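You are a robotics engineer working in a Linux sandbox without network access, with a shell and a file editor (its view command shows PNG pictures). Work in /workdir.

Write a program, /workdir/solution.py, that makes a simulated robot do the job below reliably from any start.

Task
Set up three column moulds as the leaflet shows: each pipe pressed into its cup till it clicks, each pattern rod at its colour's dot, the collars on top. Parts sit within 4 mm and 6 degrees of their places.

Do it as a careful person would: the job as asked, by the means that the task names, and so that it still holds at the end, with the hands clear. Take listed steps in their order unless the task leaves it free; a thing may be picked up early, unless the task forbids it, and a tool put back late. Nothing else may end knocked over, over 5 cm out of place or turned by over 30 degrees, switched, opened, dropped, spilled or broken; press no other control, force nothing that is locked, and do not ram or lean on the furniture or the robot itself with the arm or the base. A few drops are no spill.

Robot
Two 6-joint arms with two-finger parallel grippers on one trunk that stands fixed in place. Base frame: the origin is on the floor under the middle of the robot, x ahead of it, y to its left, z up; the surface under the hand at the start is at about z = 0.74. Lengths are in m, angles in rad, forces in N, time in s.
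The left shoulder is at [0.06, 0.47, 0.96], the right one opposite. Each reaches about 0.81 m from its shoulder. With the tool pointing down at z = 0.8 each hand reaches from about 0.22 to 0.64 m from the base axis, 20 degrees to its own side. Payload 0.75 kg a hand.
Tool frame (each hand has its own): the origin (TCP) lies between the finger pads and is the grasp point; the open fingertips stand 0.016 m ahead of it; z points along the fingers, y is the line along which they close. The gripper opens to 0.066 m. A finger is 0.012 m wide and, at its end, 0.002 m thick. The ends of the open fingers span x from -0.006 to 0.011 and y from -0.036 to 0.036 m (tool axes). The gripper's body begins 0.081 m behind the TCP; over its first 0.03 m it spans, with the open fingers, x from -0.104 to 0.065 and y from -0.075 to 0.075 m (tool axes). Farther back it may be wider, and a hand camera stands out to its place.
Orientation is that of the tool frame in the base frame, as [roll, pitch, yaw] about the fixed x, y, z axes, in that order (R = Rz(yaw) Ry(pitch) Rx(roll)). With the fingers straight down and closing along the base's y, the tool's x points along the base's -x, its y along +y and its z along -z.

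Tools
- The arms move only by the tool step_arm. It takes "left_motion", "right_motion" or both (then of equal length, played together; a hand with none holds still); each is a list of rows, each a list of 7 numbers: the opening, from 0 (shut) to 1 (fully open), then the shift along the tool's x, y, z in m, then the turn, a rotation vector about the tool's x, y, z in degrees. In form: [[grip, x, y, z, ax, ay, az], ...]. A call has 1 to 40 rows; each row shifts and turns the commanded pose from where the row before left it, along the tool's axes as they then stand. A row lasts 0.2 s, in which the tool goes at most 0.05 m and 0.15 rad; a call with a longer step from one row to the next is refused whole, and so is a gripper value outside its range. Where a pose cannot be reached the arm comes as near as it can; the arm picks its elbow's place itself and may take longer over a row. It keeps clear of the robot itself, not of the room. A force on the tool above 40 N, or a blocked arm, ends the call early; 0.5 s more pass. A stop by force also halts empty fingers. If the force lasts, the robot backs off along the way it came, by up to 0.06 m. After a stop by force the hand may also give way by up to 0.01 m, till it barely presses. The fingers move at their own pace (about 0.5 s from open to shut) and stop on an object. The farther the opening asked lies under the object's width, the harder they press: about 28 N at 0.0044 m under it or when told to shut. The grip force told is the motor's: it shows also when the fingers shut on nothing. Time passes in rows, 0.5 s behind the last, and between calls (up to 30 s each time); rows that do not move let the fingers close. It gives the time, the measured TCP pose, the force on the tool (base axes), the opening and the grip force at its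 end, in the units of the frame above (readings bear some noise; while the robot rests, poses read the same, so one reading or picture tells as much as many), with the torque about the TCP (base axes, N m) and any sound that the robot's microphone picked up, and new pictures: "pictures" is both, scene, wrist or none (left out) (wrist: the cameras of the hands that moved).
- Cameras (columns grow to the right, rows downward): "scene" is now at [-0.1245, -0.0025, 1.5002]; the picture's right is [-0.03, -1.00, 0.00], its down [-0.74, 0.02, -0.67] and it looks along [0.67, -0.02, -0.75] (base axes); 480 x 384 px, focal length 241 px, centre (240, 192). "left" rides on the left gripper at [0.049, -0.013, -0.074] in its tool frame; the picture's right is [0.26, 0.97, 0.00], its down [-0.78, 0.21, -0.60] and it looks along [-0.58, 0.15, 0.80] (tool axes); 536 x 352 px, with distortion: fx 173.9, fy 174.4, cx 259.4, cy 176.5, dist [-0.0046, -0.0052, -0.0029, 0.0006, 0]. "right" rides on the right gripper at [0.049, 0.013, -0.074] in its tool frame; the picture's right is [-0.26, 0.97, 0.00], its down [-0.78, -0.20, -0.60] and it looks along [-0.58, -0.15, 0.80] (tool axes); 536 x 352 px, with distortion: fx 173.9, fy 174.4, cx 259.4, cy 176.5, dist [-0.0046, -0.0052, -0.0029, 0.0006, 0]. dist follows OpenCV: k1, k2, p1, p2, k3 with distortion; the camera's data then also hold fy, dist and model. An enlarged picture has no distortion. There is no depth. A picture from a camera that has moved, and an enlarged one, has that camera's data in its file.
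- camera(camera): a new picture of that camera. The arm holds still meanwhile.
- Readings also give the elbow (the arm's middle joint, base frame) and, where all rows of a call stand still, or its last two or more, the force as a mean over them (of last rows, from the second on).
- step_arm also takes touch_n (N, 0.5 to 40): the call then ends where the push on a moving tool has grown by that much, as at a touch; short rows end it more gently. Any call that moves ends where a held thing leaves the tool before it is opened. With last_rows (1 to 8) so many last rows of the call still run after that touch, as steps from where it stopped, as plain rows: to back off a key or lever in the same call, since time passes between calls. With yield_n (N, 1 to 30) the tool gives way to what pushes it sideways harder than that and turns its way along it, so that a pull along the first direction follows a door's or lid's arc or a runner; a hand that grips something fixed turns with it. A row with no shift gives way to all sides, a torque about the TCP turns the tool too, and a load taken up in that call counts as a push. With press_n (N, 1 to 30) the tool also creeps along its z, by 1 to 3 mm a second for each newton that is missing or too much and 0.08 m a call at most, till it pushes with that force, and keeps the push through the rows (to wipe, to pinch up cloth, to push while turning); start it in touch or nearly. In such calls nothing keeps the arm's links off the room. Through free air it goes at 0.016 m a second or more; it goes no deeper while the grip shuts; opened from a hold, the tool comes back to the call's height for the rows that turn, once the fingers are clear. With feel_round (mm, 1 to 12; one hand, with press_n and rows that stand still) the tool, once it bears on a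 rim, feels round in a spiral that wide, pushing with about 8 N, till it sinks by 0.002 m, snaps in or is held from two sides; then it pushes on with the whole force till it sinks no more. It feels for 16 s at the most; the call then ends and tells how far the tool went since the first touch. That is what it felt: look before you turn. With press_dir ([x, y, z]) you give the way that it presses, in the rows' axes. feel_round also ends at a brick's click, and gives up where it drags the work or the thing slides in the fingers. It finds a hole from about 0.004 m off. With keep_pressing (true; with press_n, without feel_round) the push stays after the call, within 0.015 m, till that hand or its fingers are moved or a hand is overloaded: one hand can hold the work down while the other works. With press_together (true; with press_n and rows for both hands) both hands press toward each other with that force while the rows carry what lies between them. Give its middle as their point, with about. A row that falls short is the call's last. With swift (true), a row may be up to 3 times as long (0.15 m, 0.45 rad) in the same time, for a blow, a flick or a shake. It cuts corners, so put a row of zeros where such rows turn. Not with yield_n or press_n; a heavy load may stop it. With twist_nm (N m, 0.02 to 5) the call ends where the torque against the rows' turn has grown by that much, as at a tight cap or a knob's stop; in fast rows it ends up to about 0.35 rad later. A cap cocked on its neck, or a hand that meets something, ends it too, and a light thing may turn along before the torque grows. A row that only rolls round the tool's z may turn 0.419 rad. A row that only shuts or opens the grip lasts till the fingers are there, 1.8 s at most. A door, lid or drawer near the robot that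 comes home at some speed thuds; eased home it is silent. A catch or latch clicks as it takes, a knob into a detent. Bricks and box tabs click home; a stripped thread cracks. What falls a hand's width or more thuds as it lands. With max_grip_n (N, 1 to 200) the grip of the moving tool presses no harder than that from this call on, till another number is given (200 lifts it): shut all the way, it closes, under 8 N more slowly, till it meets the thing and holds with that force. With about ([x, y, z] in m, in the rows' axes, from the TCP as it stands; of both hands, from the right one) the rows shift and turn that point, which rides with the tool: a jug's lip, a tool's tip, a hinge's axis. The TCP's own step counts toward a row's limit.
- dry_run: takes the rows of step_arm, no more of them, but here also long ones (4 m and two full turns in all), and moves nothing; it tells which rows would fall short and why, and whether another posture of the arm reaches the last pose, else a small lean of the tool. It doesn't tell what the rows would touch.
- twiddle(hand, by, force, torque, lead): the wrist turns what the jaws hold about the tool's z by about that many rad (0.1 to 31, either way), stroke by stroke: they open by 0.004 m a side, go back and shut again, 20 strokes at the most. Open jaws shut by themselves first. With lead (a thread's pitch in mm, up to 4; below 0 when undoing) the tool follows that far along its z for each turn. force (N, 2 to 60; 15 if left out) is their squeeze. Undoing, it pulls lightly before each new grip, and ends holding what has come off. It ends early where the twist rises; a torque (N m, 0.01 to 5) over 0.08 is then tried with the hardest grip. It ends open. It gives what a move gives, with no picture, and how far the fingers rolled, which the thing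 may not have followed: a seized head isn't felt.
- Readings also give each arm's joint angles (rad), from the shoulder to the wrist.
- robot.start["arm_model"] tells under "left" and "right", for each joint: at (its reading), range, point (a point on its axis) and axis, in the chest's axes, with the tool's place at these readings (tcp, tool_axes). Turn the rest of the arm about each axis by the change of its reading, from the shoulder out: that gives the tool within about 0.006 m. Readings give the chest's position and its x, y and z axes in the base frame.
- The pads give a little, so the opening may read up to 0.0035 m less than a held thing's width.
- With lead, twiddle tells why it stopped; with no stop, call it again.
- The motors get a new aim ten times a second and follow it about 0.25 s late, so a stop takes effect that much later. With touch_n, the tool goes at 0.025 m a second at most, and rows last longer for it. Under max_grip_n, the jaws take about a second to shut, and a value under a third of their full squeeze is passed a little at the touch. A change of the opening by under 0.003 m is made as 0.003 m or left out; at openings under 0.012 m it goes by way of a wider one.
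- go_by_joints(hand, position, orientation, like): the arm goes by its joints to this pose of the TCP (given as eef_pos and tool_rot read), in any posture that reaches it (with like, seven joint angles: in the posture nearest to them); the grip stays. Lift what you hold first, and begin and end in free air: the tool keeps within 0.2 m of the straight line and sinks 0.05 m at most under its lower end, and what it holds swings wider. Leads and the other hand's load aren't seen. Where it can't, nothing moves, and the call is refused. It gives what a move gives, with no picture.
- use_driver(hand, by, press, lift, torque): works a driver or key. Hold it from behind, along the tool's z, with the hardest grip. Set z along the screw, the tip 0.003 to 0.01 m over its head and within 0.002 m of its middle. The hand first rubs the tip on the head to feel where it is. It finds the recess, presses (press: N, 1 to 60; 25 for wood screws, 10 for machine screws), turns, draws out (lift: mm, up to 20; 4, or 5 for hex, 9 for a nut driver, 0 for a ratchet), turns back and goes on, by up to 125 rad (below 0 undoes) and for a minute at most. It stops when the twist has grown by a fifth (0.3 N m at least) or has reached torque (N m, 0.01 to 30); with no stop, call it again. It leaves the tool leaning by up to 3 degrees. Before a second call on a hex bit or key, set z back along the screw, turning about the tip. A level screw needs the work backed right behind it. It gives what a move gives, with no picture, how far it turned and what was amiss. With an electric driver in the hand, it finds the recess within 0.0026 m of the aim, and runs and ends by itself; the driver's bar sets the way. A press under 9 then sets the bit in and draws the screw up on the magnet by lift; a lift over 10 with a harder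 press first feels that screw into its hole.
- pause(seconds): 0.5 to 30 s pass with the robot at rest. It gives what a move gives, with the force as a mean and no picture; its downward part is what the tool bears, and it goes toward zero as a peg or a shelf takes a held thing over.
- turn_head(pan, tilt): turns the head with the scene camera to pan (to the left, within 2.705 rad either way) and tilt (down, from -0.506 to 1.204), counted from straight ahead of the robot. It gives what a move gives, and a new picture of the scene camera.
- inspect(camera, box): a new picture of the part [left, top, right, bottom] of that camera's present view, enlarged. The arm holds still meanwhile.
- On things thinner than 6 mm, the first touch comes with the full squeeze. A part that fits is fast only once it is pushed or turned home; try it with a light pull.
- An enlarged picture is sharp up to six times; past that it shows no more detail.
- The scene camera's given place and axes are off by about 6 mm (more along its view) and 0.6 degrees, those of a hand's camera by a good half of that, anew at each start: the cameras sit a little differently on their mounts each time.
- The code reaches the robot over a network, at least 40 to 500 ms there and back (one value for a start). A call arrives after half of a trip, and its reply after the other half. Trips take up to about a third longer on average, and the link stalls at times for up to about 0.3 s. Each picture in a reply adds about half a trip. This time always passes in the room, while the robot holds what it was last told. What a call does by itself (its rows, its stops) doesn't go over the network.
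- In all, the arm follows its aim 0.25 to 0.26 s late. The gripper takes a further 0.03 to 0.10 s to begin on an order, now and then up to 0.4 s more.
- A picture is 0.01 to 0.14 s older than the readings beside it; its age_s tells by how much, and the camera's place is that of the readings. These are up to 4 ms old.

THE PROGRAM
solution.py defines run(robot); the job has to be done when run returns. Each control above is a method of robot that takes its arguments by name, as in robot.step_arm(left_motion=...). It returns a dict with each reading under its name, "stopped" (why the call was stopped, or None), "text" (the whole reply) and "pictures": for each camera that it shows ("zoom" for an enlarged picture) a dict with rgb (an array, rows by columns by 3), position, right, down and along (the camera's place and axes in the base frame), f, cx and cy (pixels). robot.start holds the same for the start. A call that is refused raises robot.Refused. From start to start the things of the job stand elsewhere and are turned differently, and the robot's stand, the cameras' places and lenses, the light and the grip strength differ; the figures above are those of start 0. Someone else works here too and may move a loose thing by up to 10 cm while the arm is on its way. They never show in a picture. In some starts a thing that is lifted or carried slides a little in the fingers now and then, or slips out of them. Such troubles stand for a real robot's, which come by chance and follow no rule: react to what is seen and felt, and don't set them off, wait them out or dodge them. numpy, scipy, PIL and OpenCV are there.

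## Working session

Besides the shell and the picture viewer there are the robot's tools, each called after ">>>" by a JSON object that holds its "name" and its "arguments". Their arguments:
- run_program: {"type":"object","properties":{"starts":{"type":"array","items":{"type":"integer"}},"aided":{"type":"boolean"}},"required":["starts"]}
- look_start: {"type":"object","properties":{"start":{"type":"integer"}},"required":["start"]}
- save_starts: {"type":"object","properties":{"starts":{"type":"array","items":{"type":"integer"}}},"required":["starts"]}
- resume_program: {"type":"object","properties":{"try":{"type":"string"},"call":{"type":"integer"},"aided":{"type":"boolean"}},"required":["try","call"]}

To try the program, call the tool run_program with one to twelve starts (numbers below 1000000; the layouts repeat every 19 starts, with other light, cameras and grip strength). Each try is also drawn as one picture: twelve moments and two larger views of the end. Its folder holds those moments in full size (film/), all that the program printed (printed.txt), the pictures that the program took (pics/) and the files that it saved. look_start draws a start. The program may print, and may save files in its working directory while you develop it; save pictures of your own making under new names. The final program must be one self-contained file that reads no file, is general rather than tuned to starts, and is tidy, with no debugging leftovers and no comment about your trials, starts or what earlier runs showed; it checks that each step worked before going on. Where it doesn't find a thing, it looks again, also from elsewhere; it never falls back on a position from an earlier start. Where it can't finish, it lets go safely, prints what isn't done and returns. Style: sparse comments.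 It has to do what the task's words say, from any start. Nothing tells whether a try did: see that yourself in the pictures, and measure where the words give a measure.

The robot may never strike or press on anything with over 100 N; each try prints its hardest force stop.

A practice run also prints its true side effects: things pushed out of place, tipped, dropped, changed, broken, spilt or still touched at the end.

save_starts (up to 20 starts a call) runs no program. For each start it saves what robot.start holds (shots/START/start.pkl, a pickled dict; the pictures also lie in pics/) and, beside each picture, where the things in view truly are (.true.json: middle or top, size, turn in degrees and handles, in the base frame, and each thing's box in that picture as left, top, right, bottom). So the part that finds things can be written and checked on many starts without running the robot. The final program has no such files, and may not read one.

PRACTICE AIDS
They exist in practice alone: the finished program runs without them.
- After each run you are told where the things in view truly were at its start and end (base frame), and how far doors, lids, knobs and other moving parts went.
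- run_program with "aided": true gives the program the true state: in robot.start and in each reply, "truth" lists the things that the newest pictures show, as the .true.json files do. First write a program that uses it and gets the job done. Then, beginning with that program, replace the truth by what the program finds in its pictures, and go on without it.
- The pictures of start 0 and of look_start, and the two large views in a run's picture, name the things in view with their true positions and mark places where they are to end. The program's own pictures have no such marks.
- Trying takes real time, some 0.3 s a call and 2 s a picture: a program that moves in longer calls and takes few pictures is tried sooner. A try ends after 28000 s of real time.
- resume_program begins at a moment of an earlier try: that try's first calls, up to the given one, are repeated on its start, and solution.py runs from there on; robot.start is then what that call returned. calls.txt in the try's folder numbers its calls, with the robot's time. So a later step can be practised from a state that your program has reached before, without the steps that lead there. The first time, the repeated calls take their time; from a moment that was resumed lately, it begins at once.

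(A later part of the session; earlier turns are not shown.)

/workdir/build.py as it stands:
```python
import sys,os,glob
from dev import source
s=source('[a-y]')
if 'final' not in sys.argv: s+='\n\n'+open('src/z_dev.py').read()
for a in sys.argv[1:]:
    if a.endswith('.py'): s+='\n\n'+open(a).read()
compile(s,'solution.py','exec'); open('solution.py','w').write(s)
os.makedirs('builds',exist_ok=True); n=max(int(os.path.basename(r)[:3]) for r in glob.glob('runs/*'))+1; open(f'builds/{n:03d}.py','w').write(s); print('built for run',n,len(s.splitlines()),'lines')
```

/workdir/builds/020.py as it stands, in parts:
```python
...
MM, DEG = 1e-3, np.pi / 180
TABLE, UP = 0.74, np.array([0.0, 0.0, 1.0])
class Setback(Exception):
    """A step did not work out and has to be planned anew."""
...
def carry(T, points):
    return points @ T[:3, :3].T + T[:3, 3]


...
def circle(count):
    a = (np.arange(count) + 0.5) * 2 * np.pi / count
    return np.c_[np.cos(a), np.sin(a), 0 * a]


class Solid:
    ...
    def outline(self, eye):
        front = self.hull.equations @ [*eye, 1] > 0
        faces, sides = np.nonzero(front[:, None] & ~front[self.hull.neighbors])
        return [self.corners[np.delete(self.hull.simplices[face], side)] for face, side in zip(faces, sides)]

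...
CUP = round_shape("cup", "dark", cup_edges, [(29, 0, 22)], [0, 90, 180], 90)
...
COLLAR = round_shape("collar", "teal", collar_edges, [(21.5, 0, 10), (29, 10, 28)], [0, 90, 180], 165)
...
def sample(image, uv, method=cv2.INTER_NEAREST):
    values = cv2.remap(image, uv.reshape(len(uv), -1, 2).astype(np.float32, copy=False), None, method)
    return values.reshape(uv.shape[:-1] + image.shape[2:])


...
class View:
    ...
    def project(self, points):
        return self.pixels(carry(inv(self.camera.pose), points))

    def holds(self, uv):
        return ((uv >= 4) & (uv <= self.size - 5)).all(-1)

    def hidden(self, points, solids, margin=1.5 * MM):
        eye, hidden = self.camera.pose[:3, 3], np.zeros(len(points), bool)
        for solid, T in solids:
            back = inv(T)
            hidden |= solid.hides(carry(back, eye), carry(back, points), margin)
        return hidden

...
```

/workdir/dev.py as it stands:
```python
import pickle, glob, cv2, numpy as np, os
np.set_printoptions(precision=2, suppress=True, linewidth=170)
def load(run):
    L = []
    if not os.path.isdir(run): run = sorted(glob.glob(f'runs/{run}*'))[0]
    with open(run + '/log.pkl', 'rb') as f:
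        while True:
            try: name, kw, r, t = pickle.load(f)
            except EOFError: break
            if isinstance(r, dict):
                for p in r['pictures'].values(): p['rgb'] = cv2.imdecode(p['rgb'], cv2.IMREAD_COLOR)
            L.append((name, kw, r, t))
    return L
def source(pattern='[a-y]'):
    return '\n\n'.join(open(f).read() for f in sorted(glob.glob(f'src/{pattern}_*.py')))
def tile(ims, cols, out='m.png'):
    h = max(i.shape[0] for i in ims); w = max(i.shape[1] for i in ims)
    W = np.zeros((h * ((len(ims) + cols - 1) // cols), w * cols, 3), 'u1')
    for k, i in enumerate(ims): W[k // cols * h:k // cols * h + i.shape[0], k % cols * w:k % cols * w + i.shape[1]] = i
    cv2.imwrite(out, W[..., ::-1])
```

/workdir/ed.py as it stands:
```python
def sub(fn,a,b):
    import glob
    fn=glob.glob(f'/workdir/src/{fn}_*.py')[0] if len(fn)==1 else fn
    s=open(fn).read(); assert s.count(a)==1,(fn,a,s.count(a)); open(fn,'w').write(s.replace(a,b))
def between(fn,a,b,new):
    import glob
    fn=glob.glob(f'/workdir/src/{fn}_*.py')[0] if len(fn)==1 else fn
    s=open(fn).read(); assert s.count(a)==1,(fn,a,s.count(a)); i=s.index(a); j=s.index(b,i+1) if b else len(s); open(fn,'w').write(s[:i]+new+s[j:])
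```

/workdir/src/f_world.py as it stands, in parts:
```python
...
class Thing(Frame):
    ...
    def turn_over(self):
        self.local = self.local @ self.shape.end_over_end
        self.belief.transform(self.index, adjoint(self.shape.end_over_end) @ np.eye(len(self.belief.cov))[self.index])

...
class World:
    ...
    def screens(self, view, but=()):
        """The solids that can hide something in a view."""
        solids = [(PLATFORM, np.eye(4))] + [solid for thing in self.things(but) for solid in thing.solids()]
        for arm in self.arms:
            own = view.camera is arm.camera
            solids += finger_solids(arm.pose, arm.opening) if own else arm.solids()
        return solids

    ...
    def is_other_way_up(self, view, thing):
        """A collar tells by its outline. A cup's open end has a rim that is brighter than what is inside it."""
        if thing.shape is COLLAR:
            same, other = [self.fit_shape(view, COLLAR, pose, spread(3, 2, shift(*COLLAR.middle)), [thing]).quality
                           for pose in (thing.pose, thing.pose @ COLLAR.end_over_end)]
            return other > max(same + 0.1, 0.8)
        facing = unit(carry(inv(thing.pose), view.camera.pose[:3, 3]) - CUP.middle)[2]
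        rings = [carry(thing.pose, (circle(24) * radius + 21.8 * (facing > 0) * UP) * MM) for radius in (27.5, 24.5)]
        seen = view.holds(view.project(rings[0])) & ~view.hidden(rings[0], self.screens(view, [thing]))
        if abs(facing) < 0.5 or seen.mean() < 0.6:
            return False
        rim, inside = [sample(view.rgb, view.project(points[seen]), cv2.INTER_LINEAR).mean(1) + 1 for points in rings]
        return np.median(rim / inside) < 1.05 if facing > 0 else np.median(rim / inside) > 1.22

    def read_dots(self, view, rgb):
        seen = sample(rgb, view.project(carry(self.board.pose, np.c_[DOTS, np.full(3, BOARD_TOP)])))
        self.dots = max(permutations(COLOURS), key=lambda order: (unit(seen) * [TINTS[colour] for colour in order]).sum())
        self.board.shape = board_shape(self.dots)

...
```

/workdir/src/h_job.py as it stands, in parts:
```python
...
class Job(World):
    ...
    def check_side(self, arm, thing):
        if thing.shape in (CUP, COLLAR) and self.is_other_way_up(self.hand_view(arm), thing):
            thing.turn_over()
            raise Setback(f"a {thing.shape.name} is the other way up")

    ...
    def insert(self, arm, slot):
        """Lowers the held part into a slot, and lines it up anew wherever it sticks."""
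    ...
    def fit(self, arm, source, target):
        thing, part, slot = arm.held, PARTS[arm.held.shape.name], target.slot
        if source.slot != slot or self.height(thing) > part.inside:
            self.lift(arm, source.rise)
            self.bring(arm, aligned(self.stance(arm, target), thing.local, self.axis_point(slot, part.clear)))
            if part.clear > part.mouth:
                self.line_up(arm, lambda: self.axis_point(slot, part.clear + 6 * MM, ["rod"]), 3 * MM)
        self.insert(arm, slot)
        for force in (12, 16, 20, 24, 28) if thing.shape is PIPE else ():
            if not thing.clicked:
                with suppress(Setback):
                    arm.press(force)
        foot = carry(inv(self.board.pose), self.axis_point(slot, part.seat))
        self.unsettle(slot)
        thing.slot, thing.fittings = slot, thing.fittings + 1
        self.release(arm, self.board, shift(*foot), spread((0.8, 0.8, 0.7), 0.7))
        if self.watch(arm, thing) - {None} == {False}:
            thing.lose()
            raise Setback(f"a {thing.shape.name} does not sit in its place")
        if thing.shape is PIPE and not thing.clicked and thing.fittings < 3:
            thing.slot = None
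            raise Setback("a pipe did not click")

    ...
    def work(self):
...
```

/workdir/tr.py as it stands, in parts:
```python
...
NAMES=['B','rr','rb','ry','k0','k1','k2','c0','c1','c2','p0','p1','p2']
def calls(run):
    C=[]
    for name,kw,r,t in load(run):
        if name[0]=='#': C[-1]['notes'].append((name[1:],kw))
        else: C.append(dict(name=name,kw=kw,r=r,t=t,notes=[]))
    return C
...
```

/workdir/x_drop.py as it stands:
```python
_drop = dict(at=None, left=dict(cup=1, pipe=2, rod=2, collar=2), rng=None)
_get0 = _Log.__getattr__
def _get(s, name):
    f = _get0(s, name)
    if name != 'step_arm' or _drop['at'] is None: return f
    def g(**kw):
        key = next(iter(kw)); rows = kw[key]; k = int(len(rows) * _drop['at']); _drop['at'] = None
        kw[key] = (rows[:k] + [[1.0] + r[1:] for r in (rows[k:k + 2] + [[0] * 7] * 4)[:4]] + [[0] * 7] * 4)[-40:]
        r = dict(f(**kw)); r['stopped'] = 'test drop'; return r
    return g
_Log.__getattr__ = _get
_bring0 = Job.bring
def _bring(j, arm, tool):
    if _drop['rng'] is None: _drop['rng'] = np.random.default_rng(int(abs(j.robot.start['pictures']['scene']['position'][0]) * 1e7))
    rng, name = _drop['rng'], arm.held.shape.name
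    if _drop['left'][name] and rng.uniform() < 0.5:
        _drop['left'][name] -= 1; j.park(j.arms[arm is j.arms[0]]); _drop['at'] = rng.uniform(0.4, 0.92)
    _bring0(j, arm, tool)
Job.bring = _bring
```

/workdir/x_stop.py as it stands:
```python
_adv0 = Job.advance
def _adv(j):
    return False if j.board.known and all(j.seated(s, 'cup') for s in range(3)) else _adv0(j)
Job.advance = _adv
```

View /workdir/m.png

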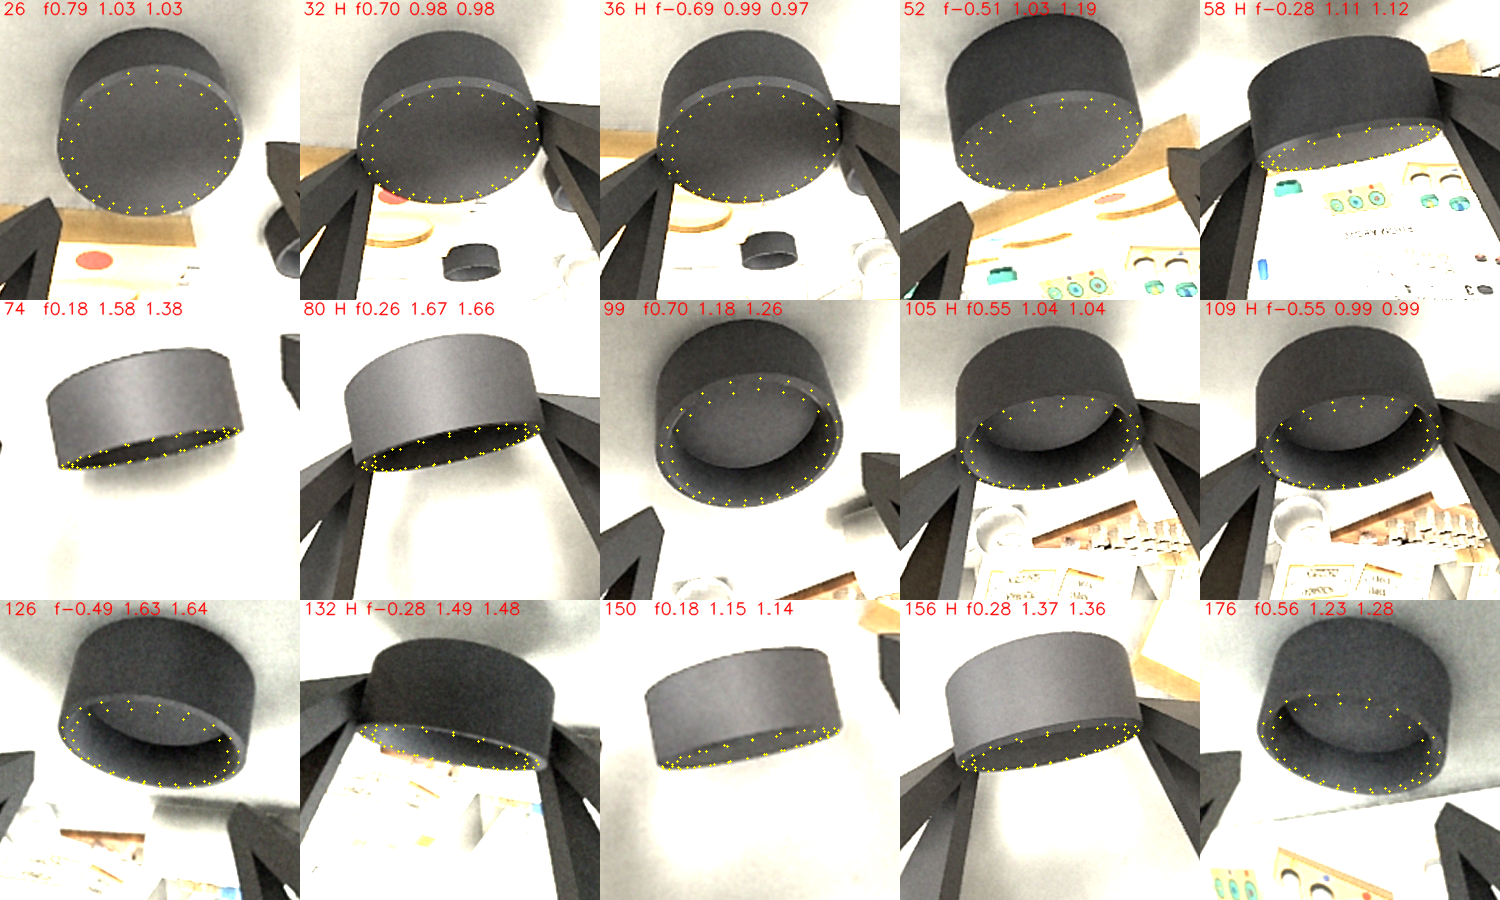

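```bash
cd /workdir; cat > t_cup.py <<'E'
from tr import *
import types
exec(source('[a-d]'))
rows=[]
G=np.vstack([circle(n)*r for r,n in ((23,28),(18,22),(13,16),(7,8))])
A=np.c_[np.ones(len(G)),G[:,:2],G[:,:2]**2,G[:,0]*G[:,1]]
for run in sorted(glob.glob('runs/01[369]_*'))+['runs/020_start21']:
    C=calls(run)
    for n,c in enumerate(C):
        if not isinstance(c['r'],dict) or not c['r']['pictures']: continue
        p=list(c['r']['pictures'].values())[0]
        last={k['i']:k for m,k in c['notes'] if m=='track' and NAMES[k['i']][0]=='c' and k['r'] and tuple(k['size'])==p['rgb'].shape[1::-1]}
        for i,k in last.items():
            v=View(p,types.SimpleNamespace(pose=k['cam'])); T=k['pose']; eye=carry(inv(T),k['cam'][:3,3])-CUP.middle; d=norm(eye); facing=eye[2]/d
            uv=v.project(carry(T,(G+21.8*(facing>0)*UP)*MM))
            if not v.holds(uv).all() or v.focal[0]/d*MM<0.9: continue
            y=np.log(sample(cv2.blur(v.rgb.mean(2),(3,3)),uv,cv2.INTER_LINEAR)+1); res=np.abs(y-A@np.linalg.lstsq(A,y,rcond=None)[0])
            closed=NAMES[i]=='c2' and run[5:]=='019_start21' and n>44 or run[5:8]=='020' and (NAMES[i]=='c2' and n<68 or NAMES[i]=='c0' and n>142)
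            if run[5:8]=='020' and (58<n<69 or 132<n<150): continue
            rows.append((run[5:],n,i,c['name'],closed,k['held'] is not None,k['slot'] is not None,k['share'],abs(facing),np.median(res),np.percentile(res,80)))
pickle.dump(rows,open('cache/cup.pkl','wb'))
E
OMP_NUM_THREADS=1 python3 t_cup.py; cat > t_cup2.py <<'E'
import pickle,numpy as np
np.set_printoptions(precision=3,suppress=True,linewidth=160)
R=pickle.load(open('cache/cup.pkl','rb')); X=np.array([r[4:] for r in R],float); hand=np.array([r[3]=='camera' for r in R])
for tag,m in (('hand',hand&(X[:,3]>.5)),('head',~hand&(X[:,1]==0)&(X[:,3]>.55))):
  for lo,hi in ((0,.3),(.3,.45),(.45,.6),(.6,.85),(.85,1)):
    for u in (0,1):
        k=m&(X[:,0]==u)&(X[:,4]>lo)&(X[:,4]<=hi)
        if k.any(): print(tag,lo,'closed' if u else 'open  ',k.sum(),*[np.percentile(X[k,j],[0,2,50,98,100]) for j in (5,6)])
E
python3 t_cup2.py
```

```text
hand 0 open   11 [0.054 0.054 0.076 0.101 0.102] [0.101 0.102 0.138 0.198 0.199]
hand 0 closed 6 [0.014 0.015 0.028 0.032 0.033] [0.024 0.027 0.056 0.072 0.073]
hand 0.3 open   70 [0.03  0.031 0.067 0.18  0.189] [0.054 0.056 0.148 0.39  0.418]
hand 0.3 closed 2 [0.01  0.01  0.011 0.012 0.012] [0.023 0.023 0.024 0.024 0.024]
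hand 0.45 open   104 [0.086 0.088 0.151 0.249 0.269] [0.158 0.169 0.313 0.59  0.633]
hand 0.45 closed 4 [0.006 0.006 0.008 0.018 0.019] [0.015 0.015 0.015 0.035 0.036]
hand 0.6 open   212 [0.096 0.11  0.213 0.297 0.338] [0.193 0.215 0.366 0.598 0.69 ]
hand 0.6 closed 22 [0.007 0.007 0.025 0.045 0.05 ] [0.011 0.012 0.055 0.085 0.085]
hand 0.85 open   182 [0.092 0.111 0.217 0.32  0.368] [0.195 0.225 0.349 0.48  0.522]
hand 0.85 closed 3 [0.015 0.015 0.016 0.019 0.019] [0.027 0.027 0.03  0.041 0.041]
head 0.6 open   438 [0.087 0.098 0.141 0.172 0.196] [0.143 0.16  0.238 0.28  0.29 ]
head 0.6 closed 9 [0.008 0.008 0.009 0.01  0.01 ] [0.016 0.016 0.017 0.019 0.02 ]
```

```bash
cd /workdir; python3 - <<'E'
from ed import *
between('f','''        """A collar tells by its outline.''','''        if thing.shape is COLLAR:''','''        """A collar tells by its outline, a cup by whether its end is evenly shaded or shows wall and floor."""
''')
between('f','''        rings = [carry(thing.pose, (circle(24)''','    def read_dots','''        spots = np.vstack([circle(radius + 4) * radius for radius in (7, 13, 18, 23)])
        points = carry(thing.pose, (spots + 21.8 * (facing > 0) * UP) * MM)
        seen = view.holds(view.project(points)) & ~view.hidden(points, self.screens(view, [thing]))
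        if abs(facing) < 0.45 or seen.mean() < 0.8:
            return False
        shade = np.log(sample(cv2.blur(view.rgb.mean(2), (3, 3)), view.project(points[seen])) + 1)
        x, y = spots[seen, :2].T
        terms = np.c_[x ** 0, x, y, x * x, x * y, y * y]
        uneven = np.percentile(np.abs(shade - terms @ np.linalg.lstsq(terms, shade, rcond=None)[0]), 80)
        return uneven < 0.09 if facing > 0 else uneven > 0.14

''')
sub('f','''        self.local = self.local @ self.shape.end_over_end
''','''        self.local, self.slot = self.local @ self.shape.end_over_end, None
''')
sub('h','''            raise Setback(f"a {thing.shape.name} does not sit in its place")
''','''            raise Setback(f"a {thing.shape.name} does not sit in its place")
        if thing.shape is CUP:
            self.check_side(arm, thing)
''')
E
python3 build.py x_stop.py
```

```text
built for run 21 1751 lines
```

>>> {"name": "resume_program", "arguments": {"try": "019_start21", "call": 46, "aided": true}}

```text
start 21: the program ran to its end; ended at 325 s after 195 calls; force stops 0; side effects: none; picture: runs/021_start21/film.png
truly, at the start (base frame, m): end cup middle [0.394, 0.005, 0.751], turned 88.0 degrees; red pattern rod middle [0.395, -0.215, 0.81], turned 166.0 degrees; pouring collar middle [0.415, -0.41, 0.754], turned -118.0 degrees; end cup middle [0.452, 0.086, 0.751], turned -97.0 degrees; blue pattern rod middle [0.564, -0.276, 0.81], turned -98.0 degrees; pouring collar middle [0.55, -0.414, 0.754], turned 125.0 degrees; end cup middle [0.608, 0.051, 0.751], turned -117.0 degrees; yellow pattern rod middle [0.299, -0.225, 0.81], turned -180.0 degrees; pouring collar middle [0.727, -0.374, 0.754], turned 139.0 degrees; mould pipe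 middle [0.322, 0.17, 0.765], turned -10.0 degrees; mould pipe middle [0.43, 0.21, 0.765], turned -109.0 degrees; mould pipe middle [0.637, 0.203, 0.765], turned 132.0 degrees; letter t middle [0.562, 0.324, 0.759], turned -90.0 degrees; letter r middle [0.562, 0.366, 0.759], turned -90.0 degrees; letter e middle [0.606, 0.324, 0.759], turned -90.0 degrees; brass letter holder middle [0.453, 0.45, 0.76], turned -90.0 degrees
truly, at the end (base frame, m): end cup middle [0.517, -0.208, 0.763], turned -154.0 degrees; red pattern rod middle [0.395, -0.215, 0.81], turned 166.0 degrees; pouring collar middle [0.415, -0.41, 0.754], turned -118.0 degrees; end cup middle [0.518, -0.032, 0.763], turned -147.0 degrees; blue pattern rod middle [0.564, -0.276, 0.81], turned -98.0 degrees; pouring collar middle [0.55, -0.414, 0.754], turned 125.0 degrees; end cup middle [0.517, -0.12, 0.763], turned -81.0 degrees; yellow pattern rod middle [0.299, -0.225, 0.81], turned -180.0 degrees; pouring collar middle [0.727, -0.374, 0.754], turned 139.0 degrees; mould pipe middle [0.322, 0.17, 0.765], turned -10.0 degrees; mould pipe middle [0.43, 0.21, 0.765], turned -109.0 degrees; mould pipe middle [0.637, 0.203, 0.765], turned 132.0 degrees; honey lip balm middle [0.372, -0.6, 0.776], turned -90.0 degrees; rose lip balm middle [0.372, -0.554, 0.776], turned -90.0 degrees; mint lip balm middle [0.372, -0.646, 0.776], turned -40.0 degrees; mint lip balm middle [0.418, -0.6, 0.776], turned -90.0 degrees
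setback: a cup is the other way up
setback: a cup is not where it was
not done: the pipe of mould 1 from the left is not in place
not done: the pipe of mould 2 from the left is not in place
not done: the pipe of mould 3 from the left is not in place
not done: the rod of mould 1 from the left is not in place
not done: the rod of mould 2 from the left is not in place
not done: the rod of mould 3 from the left is not in place
not done: the collar of mould 1 from the left is not in place
not done: the collar of mould 2 from the left is not in place
not done: the collar of mould 3 from the left is not in place
```

```bash
cd /workdir; python3 rp.py 021 -a | cut -c1-500; python3 tr.py 021_start21 26 50 | cut -c1-150 | grep -v "^[0-9]* . rows.*reach" | head -24
```

```text
== 021_start21 192 21 c2 r t20 h17 c0>S0; 
  26 [a cup is the other way up]; 26 c0 l t29 h17 c0>S0; 59 c1 l t40 h17 c1>T0; 87 c1 r t0 h17 c0>S1; 114 c2 l t-135 h11 c2>T90; 137 c2 l t50 h17 c1>T0; 160 c2 r t0 h17 c0>S2; 164 c2(h) (-97 158 10) 0° (true 0° dz-0 d2); 
  164 [a cup is not where it was]; 164 c2 r t20 h17 c0>S2
27 r rows27 op66.0 F(2 -1 1) travel>park move(-136.7 -581.6 262.8) miss(-0.0 -0.5 -1.7)
28 l rows23 op66.0 F(-2 2 1) pick>travel move(182.1 -514.1 -235.4) miss(-1.4 -0.4 -0.9)
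29    c B+ | c0+ q0.98 s1.00 !0.7 (-65.2 206.4 -0.7) tilt(0.0 0.1)
31    c B? | 
34    c B? | p0+ q0.94 s1.00 !0.4 (157.7 357.5 24.2) tilt(-42.7 -38.2)
35 l rows3 op56.0 F(-2 2 0)
36 l rows4 op56.0 F(2 -2 -2) lift>glide move(0.0 0.1 24.9) miss(-0.8 1.5 -1.6)
37    c B+ | c0+ q0.94 s0.85 !0.8 (-65.0 208.6 21.9) tilt(-0.2 -0.2) hold(10.2 0.3 23.8)(-29.5 -0.0)
39 l rows15 op56.0 F(0 -0 1) bring>travel move(65.3 -117.7 17.9) miss(-0.6 1.6 -2.2)
40    c B+ k0X | c0+ q0.83 s0.86 !1.0 (-0.6 1.5 37.0) tilt(-0.1 -0.4) hold(10.5 0.3 23.6)(-29.6 -0.1)
41    i B+ | c0? q0.65 s0.17 !1.2 (-0.6 1.4 37.0) tilt(-0.0 -0.4) hold(10.5 0.3 23.6)(-29.6 -0.1)
42 l rows2 op56.0 F(-2 2 1) line_up>glide move(0.6 -1.2 -11.5) miss(-0.6 -0.8 0.1)
43    c B+ k0X | c0+ q0.86 s0.60 !1.1 (-0.6 -0.9 26.2) tilt(0.1 0.0) hold(10.7 0.3 23.3)(-29.9 -0.2)
44    i B+ | c2+ q1.00 s1.00 !0.4 (-112.6 102.6 20.9) tilt(0.0 -0.1)
45 l rows6 op56.0 F(-3 2 2) lower>glide move(0.6 1.0 -16.7) miss(1.7 0.8 0.3)
46    c B+ k0X | c0+ q0.88 s0.51 !0.2 (1.4 -0.1 10.7) tilt(-0.3 0.1) hold(10.8 0.3 23.3)(-29.9 -0.2)
47    i B+ | c2+ q1.00 s1.00 !0.3 (-112.6 102.6 20.8) tilt(-0.0 -0.1)
48 l rows3 op65.8 F(-6 3 3)
49    c B+ k0X | c1+ q0.99 s0.84 !0.6 (91.6 171.5 -0.9) tilt(0.1 0.1)
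50 l rows5 op66.0 F(-0 -0 -2) release>glide move(0.2 0.3 43.6) miss(0.1 0.5 -0.8)
```

```bash
cd /workdir; python3 tr.py 021_start21 p 46 162; python3 tr.py 021_start21 150 166 | cut -c1-150
```

```text
150 l rows25 op55.9 F(-0 4 1) bring>travel move(-20.0 -129.3 -9.2) miss(-1.2 -0.2 -3.5)
151    c B+ | c2+ q0.77 s0.79 !0.5 (-135.6 70.8 17.1) tilt(0.4 -0.2) hold(17.7 0.1 16.8)(-50.3 -0.0)
152    i B+ | 
153 l rows3 op55.9 F(-1 4 1) line_up>glide move(1.5 0.5 -12.0) miss(-0.9 -0.9 -1.5)
154    c B+ | c2+ q0.87 s0.81 !0.5 (-134.9 70.0 3.2) tilt(0.2 0.3) hold(17.8 0.1 16.7)(-50.4 -0.0)
155    i B+ | 
156 l rows2 op55.9 F(-1 2 3) set_down>glide move(-0.1 -0.1 -6.0) miss(1.3 -0.4 1.8)
157    c B+ | c2+ q0.73 s0.81 !1.5 (-133.6 68.5 -0.1) tilt(-0.6 0.3) hold(17.6 0.1 16.6)(-50.0 -0.0)
158 l rows3 op65.9 F(-0 1 1)
159    c B+ | c2+ q0.65 s1.00 !1.4 (-133.9 68.1 -0.5) tilt(-0.1 0.1)
160 l rows5 op65.9 F(1 -4 -2) release>glide move(-0.2 0.3 44.7) miss(-0.2 0.5 -1.1)
161 l rows30 op65.9 F(0 0 1) travel>park move(-113.8 652.0 241.5) miss(0.2 -1.0 -1.1)
162 r rows24 op66.0 F(-1 -2 -0) pick>travel move(116.2 551.8 -236.0) miss(-1.1 2.3 -1.6)
163    c B+ c2X | p0+ q0.90 s1.00 !0.6 (156.8 356.9 24.0) tilt(-42.6 -38.3)
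164    c  | c2+ q1.00 s0.87 !0.4 (-104.8 158.1 -0.9) tilt(-0.0 0.0)
165 r rows7 op66.0 F(-2 -5 1) pick>travel move(28.3 85.7 2.9) miss(-1.0 -0.5 -2.8)
166    c B+ | p0+ q0.97 s1.00 !0.4 (156.9 356.9 24.0) tilt(-42.6 -38.3)Traceback (most recent call last):
  File "/workdir/tr.py", line 29, in <module>
    tile([picture(C[n],1.5 if len(N)>2 else 2,str(n)) for n in N],2 if len(N)<7 else 3)
          ~~~~~~~^^^^^^^^^^^^^^^^^^^^^^^^^^^^^^^^^^^^
  File "/workdir/tr.py", line 18, in picture
    p=list(c['r']['pictures'].values())[0]; im=cv2.resize(p['rgb'],None,fx=scale,fy=scale,interpolation=cv2.INTER_CUBIC)
      ~~~~~~~~~~~~~~~~~~~~~~~~~~~~~~~~~^^^
IndexError: list index out of range
```

View /workdir/m.png

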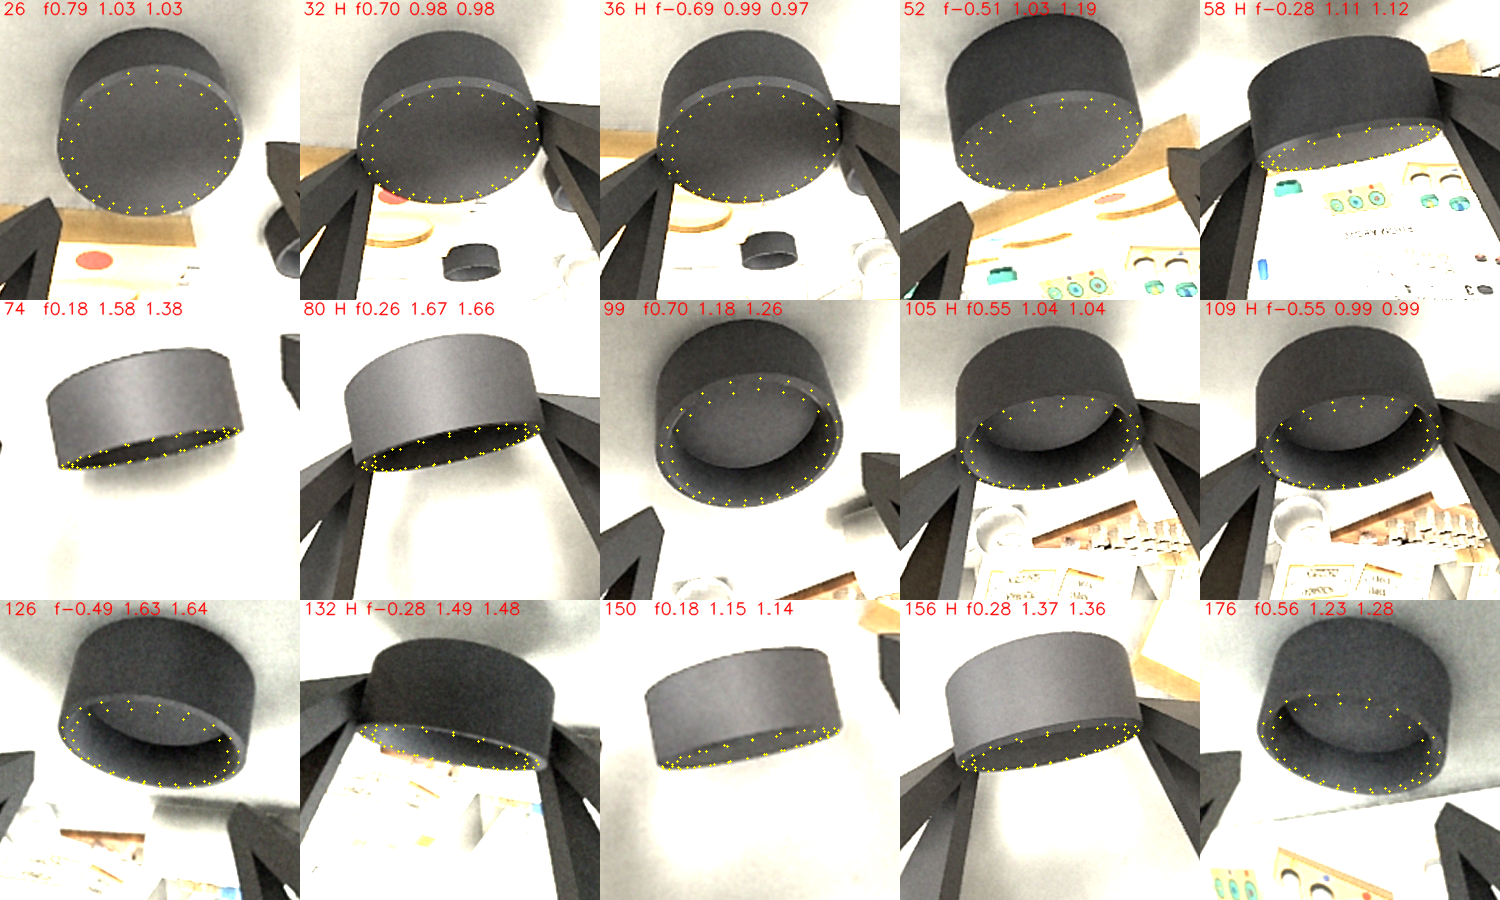

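```bash
cd /workdir; python3 tr.py 021_start21 p 46 40 && echo ok
```

```text
ok
```

View /workdir/m.png

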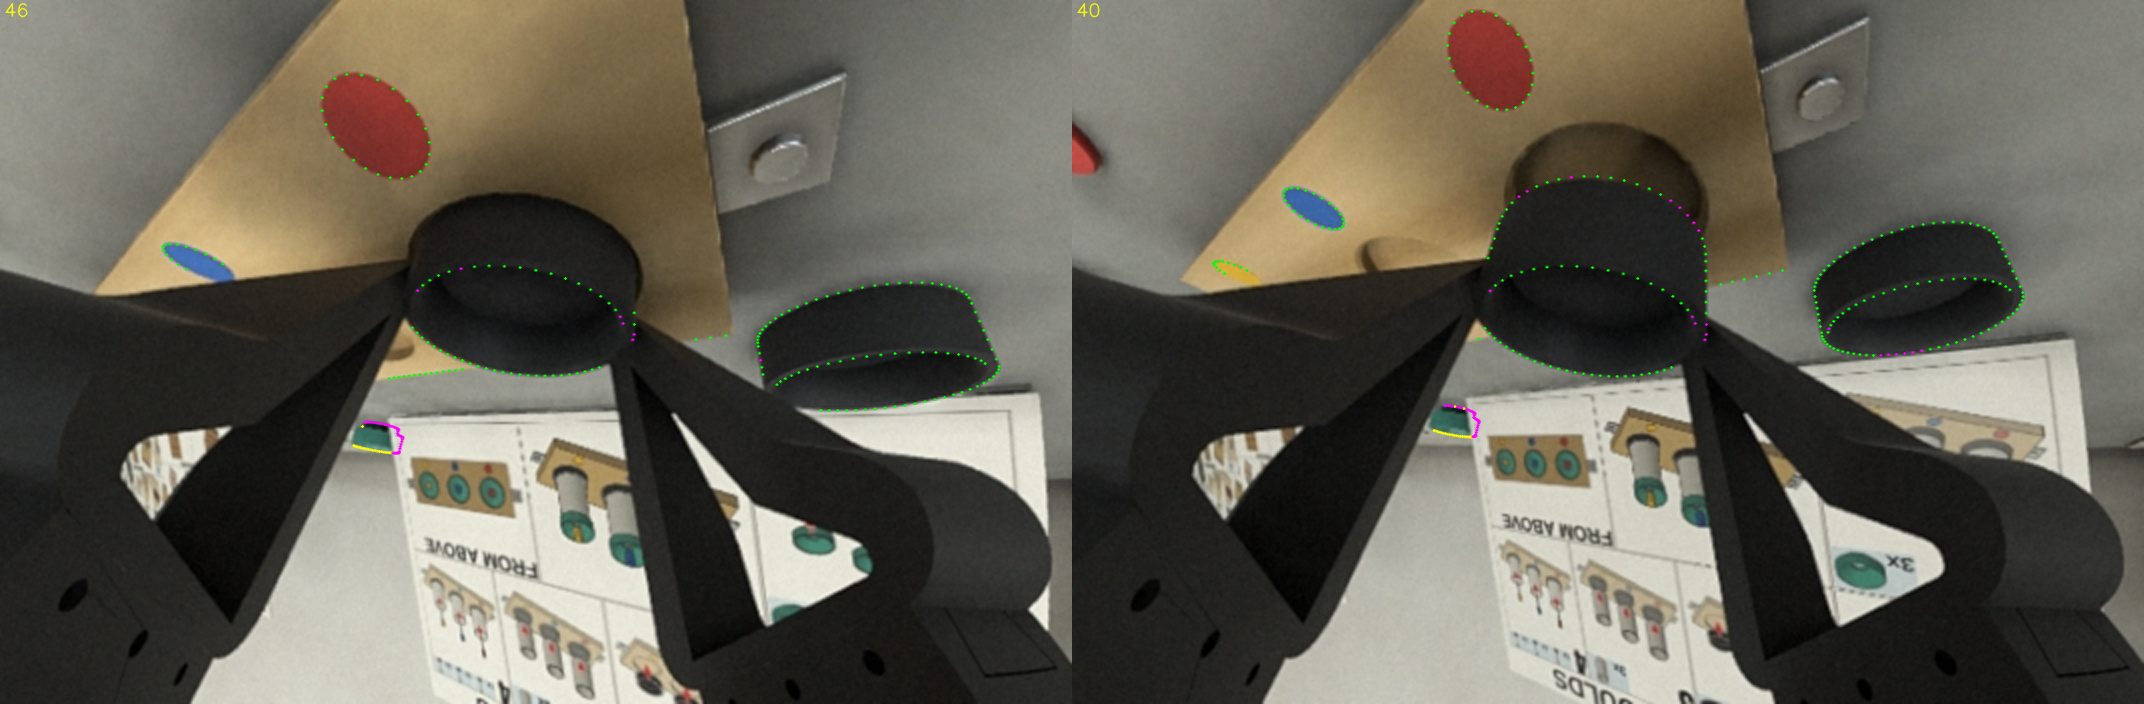

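```bash
cd /workdir
cp -r src src_v21; python3 build.py x_drop.py
```

```text
built for run 22 1766 lines
```

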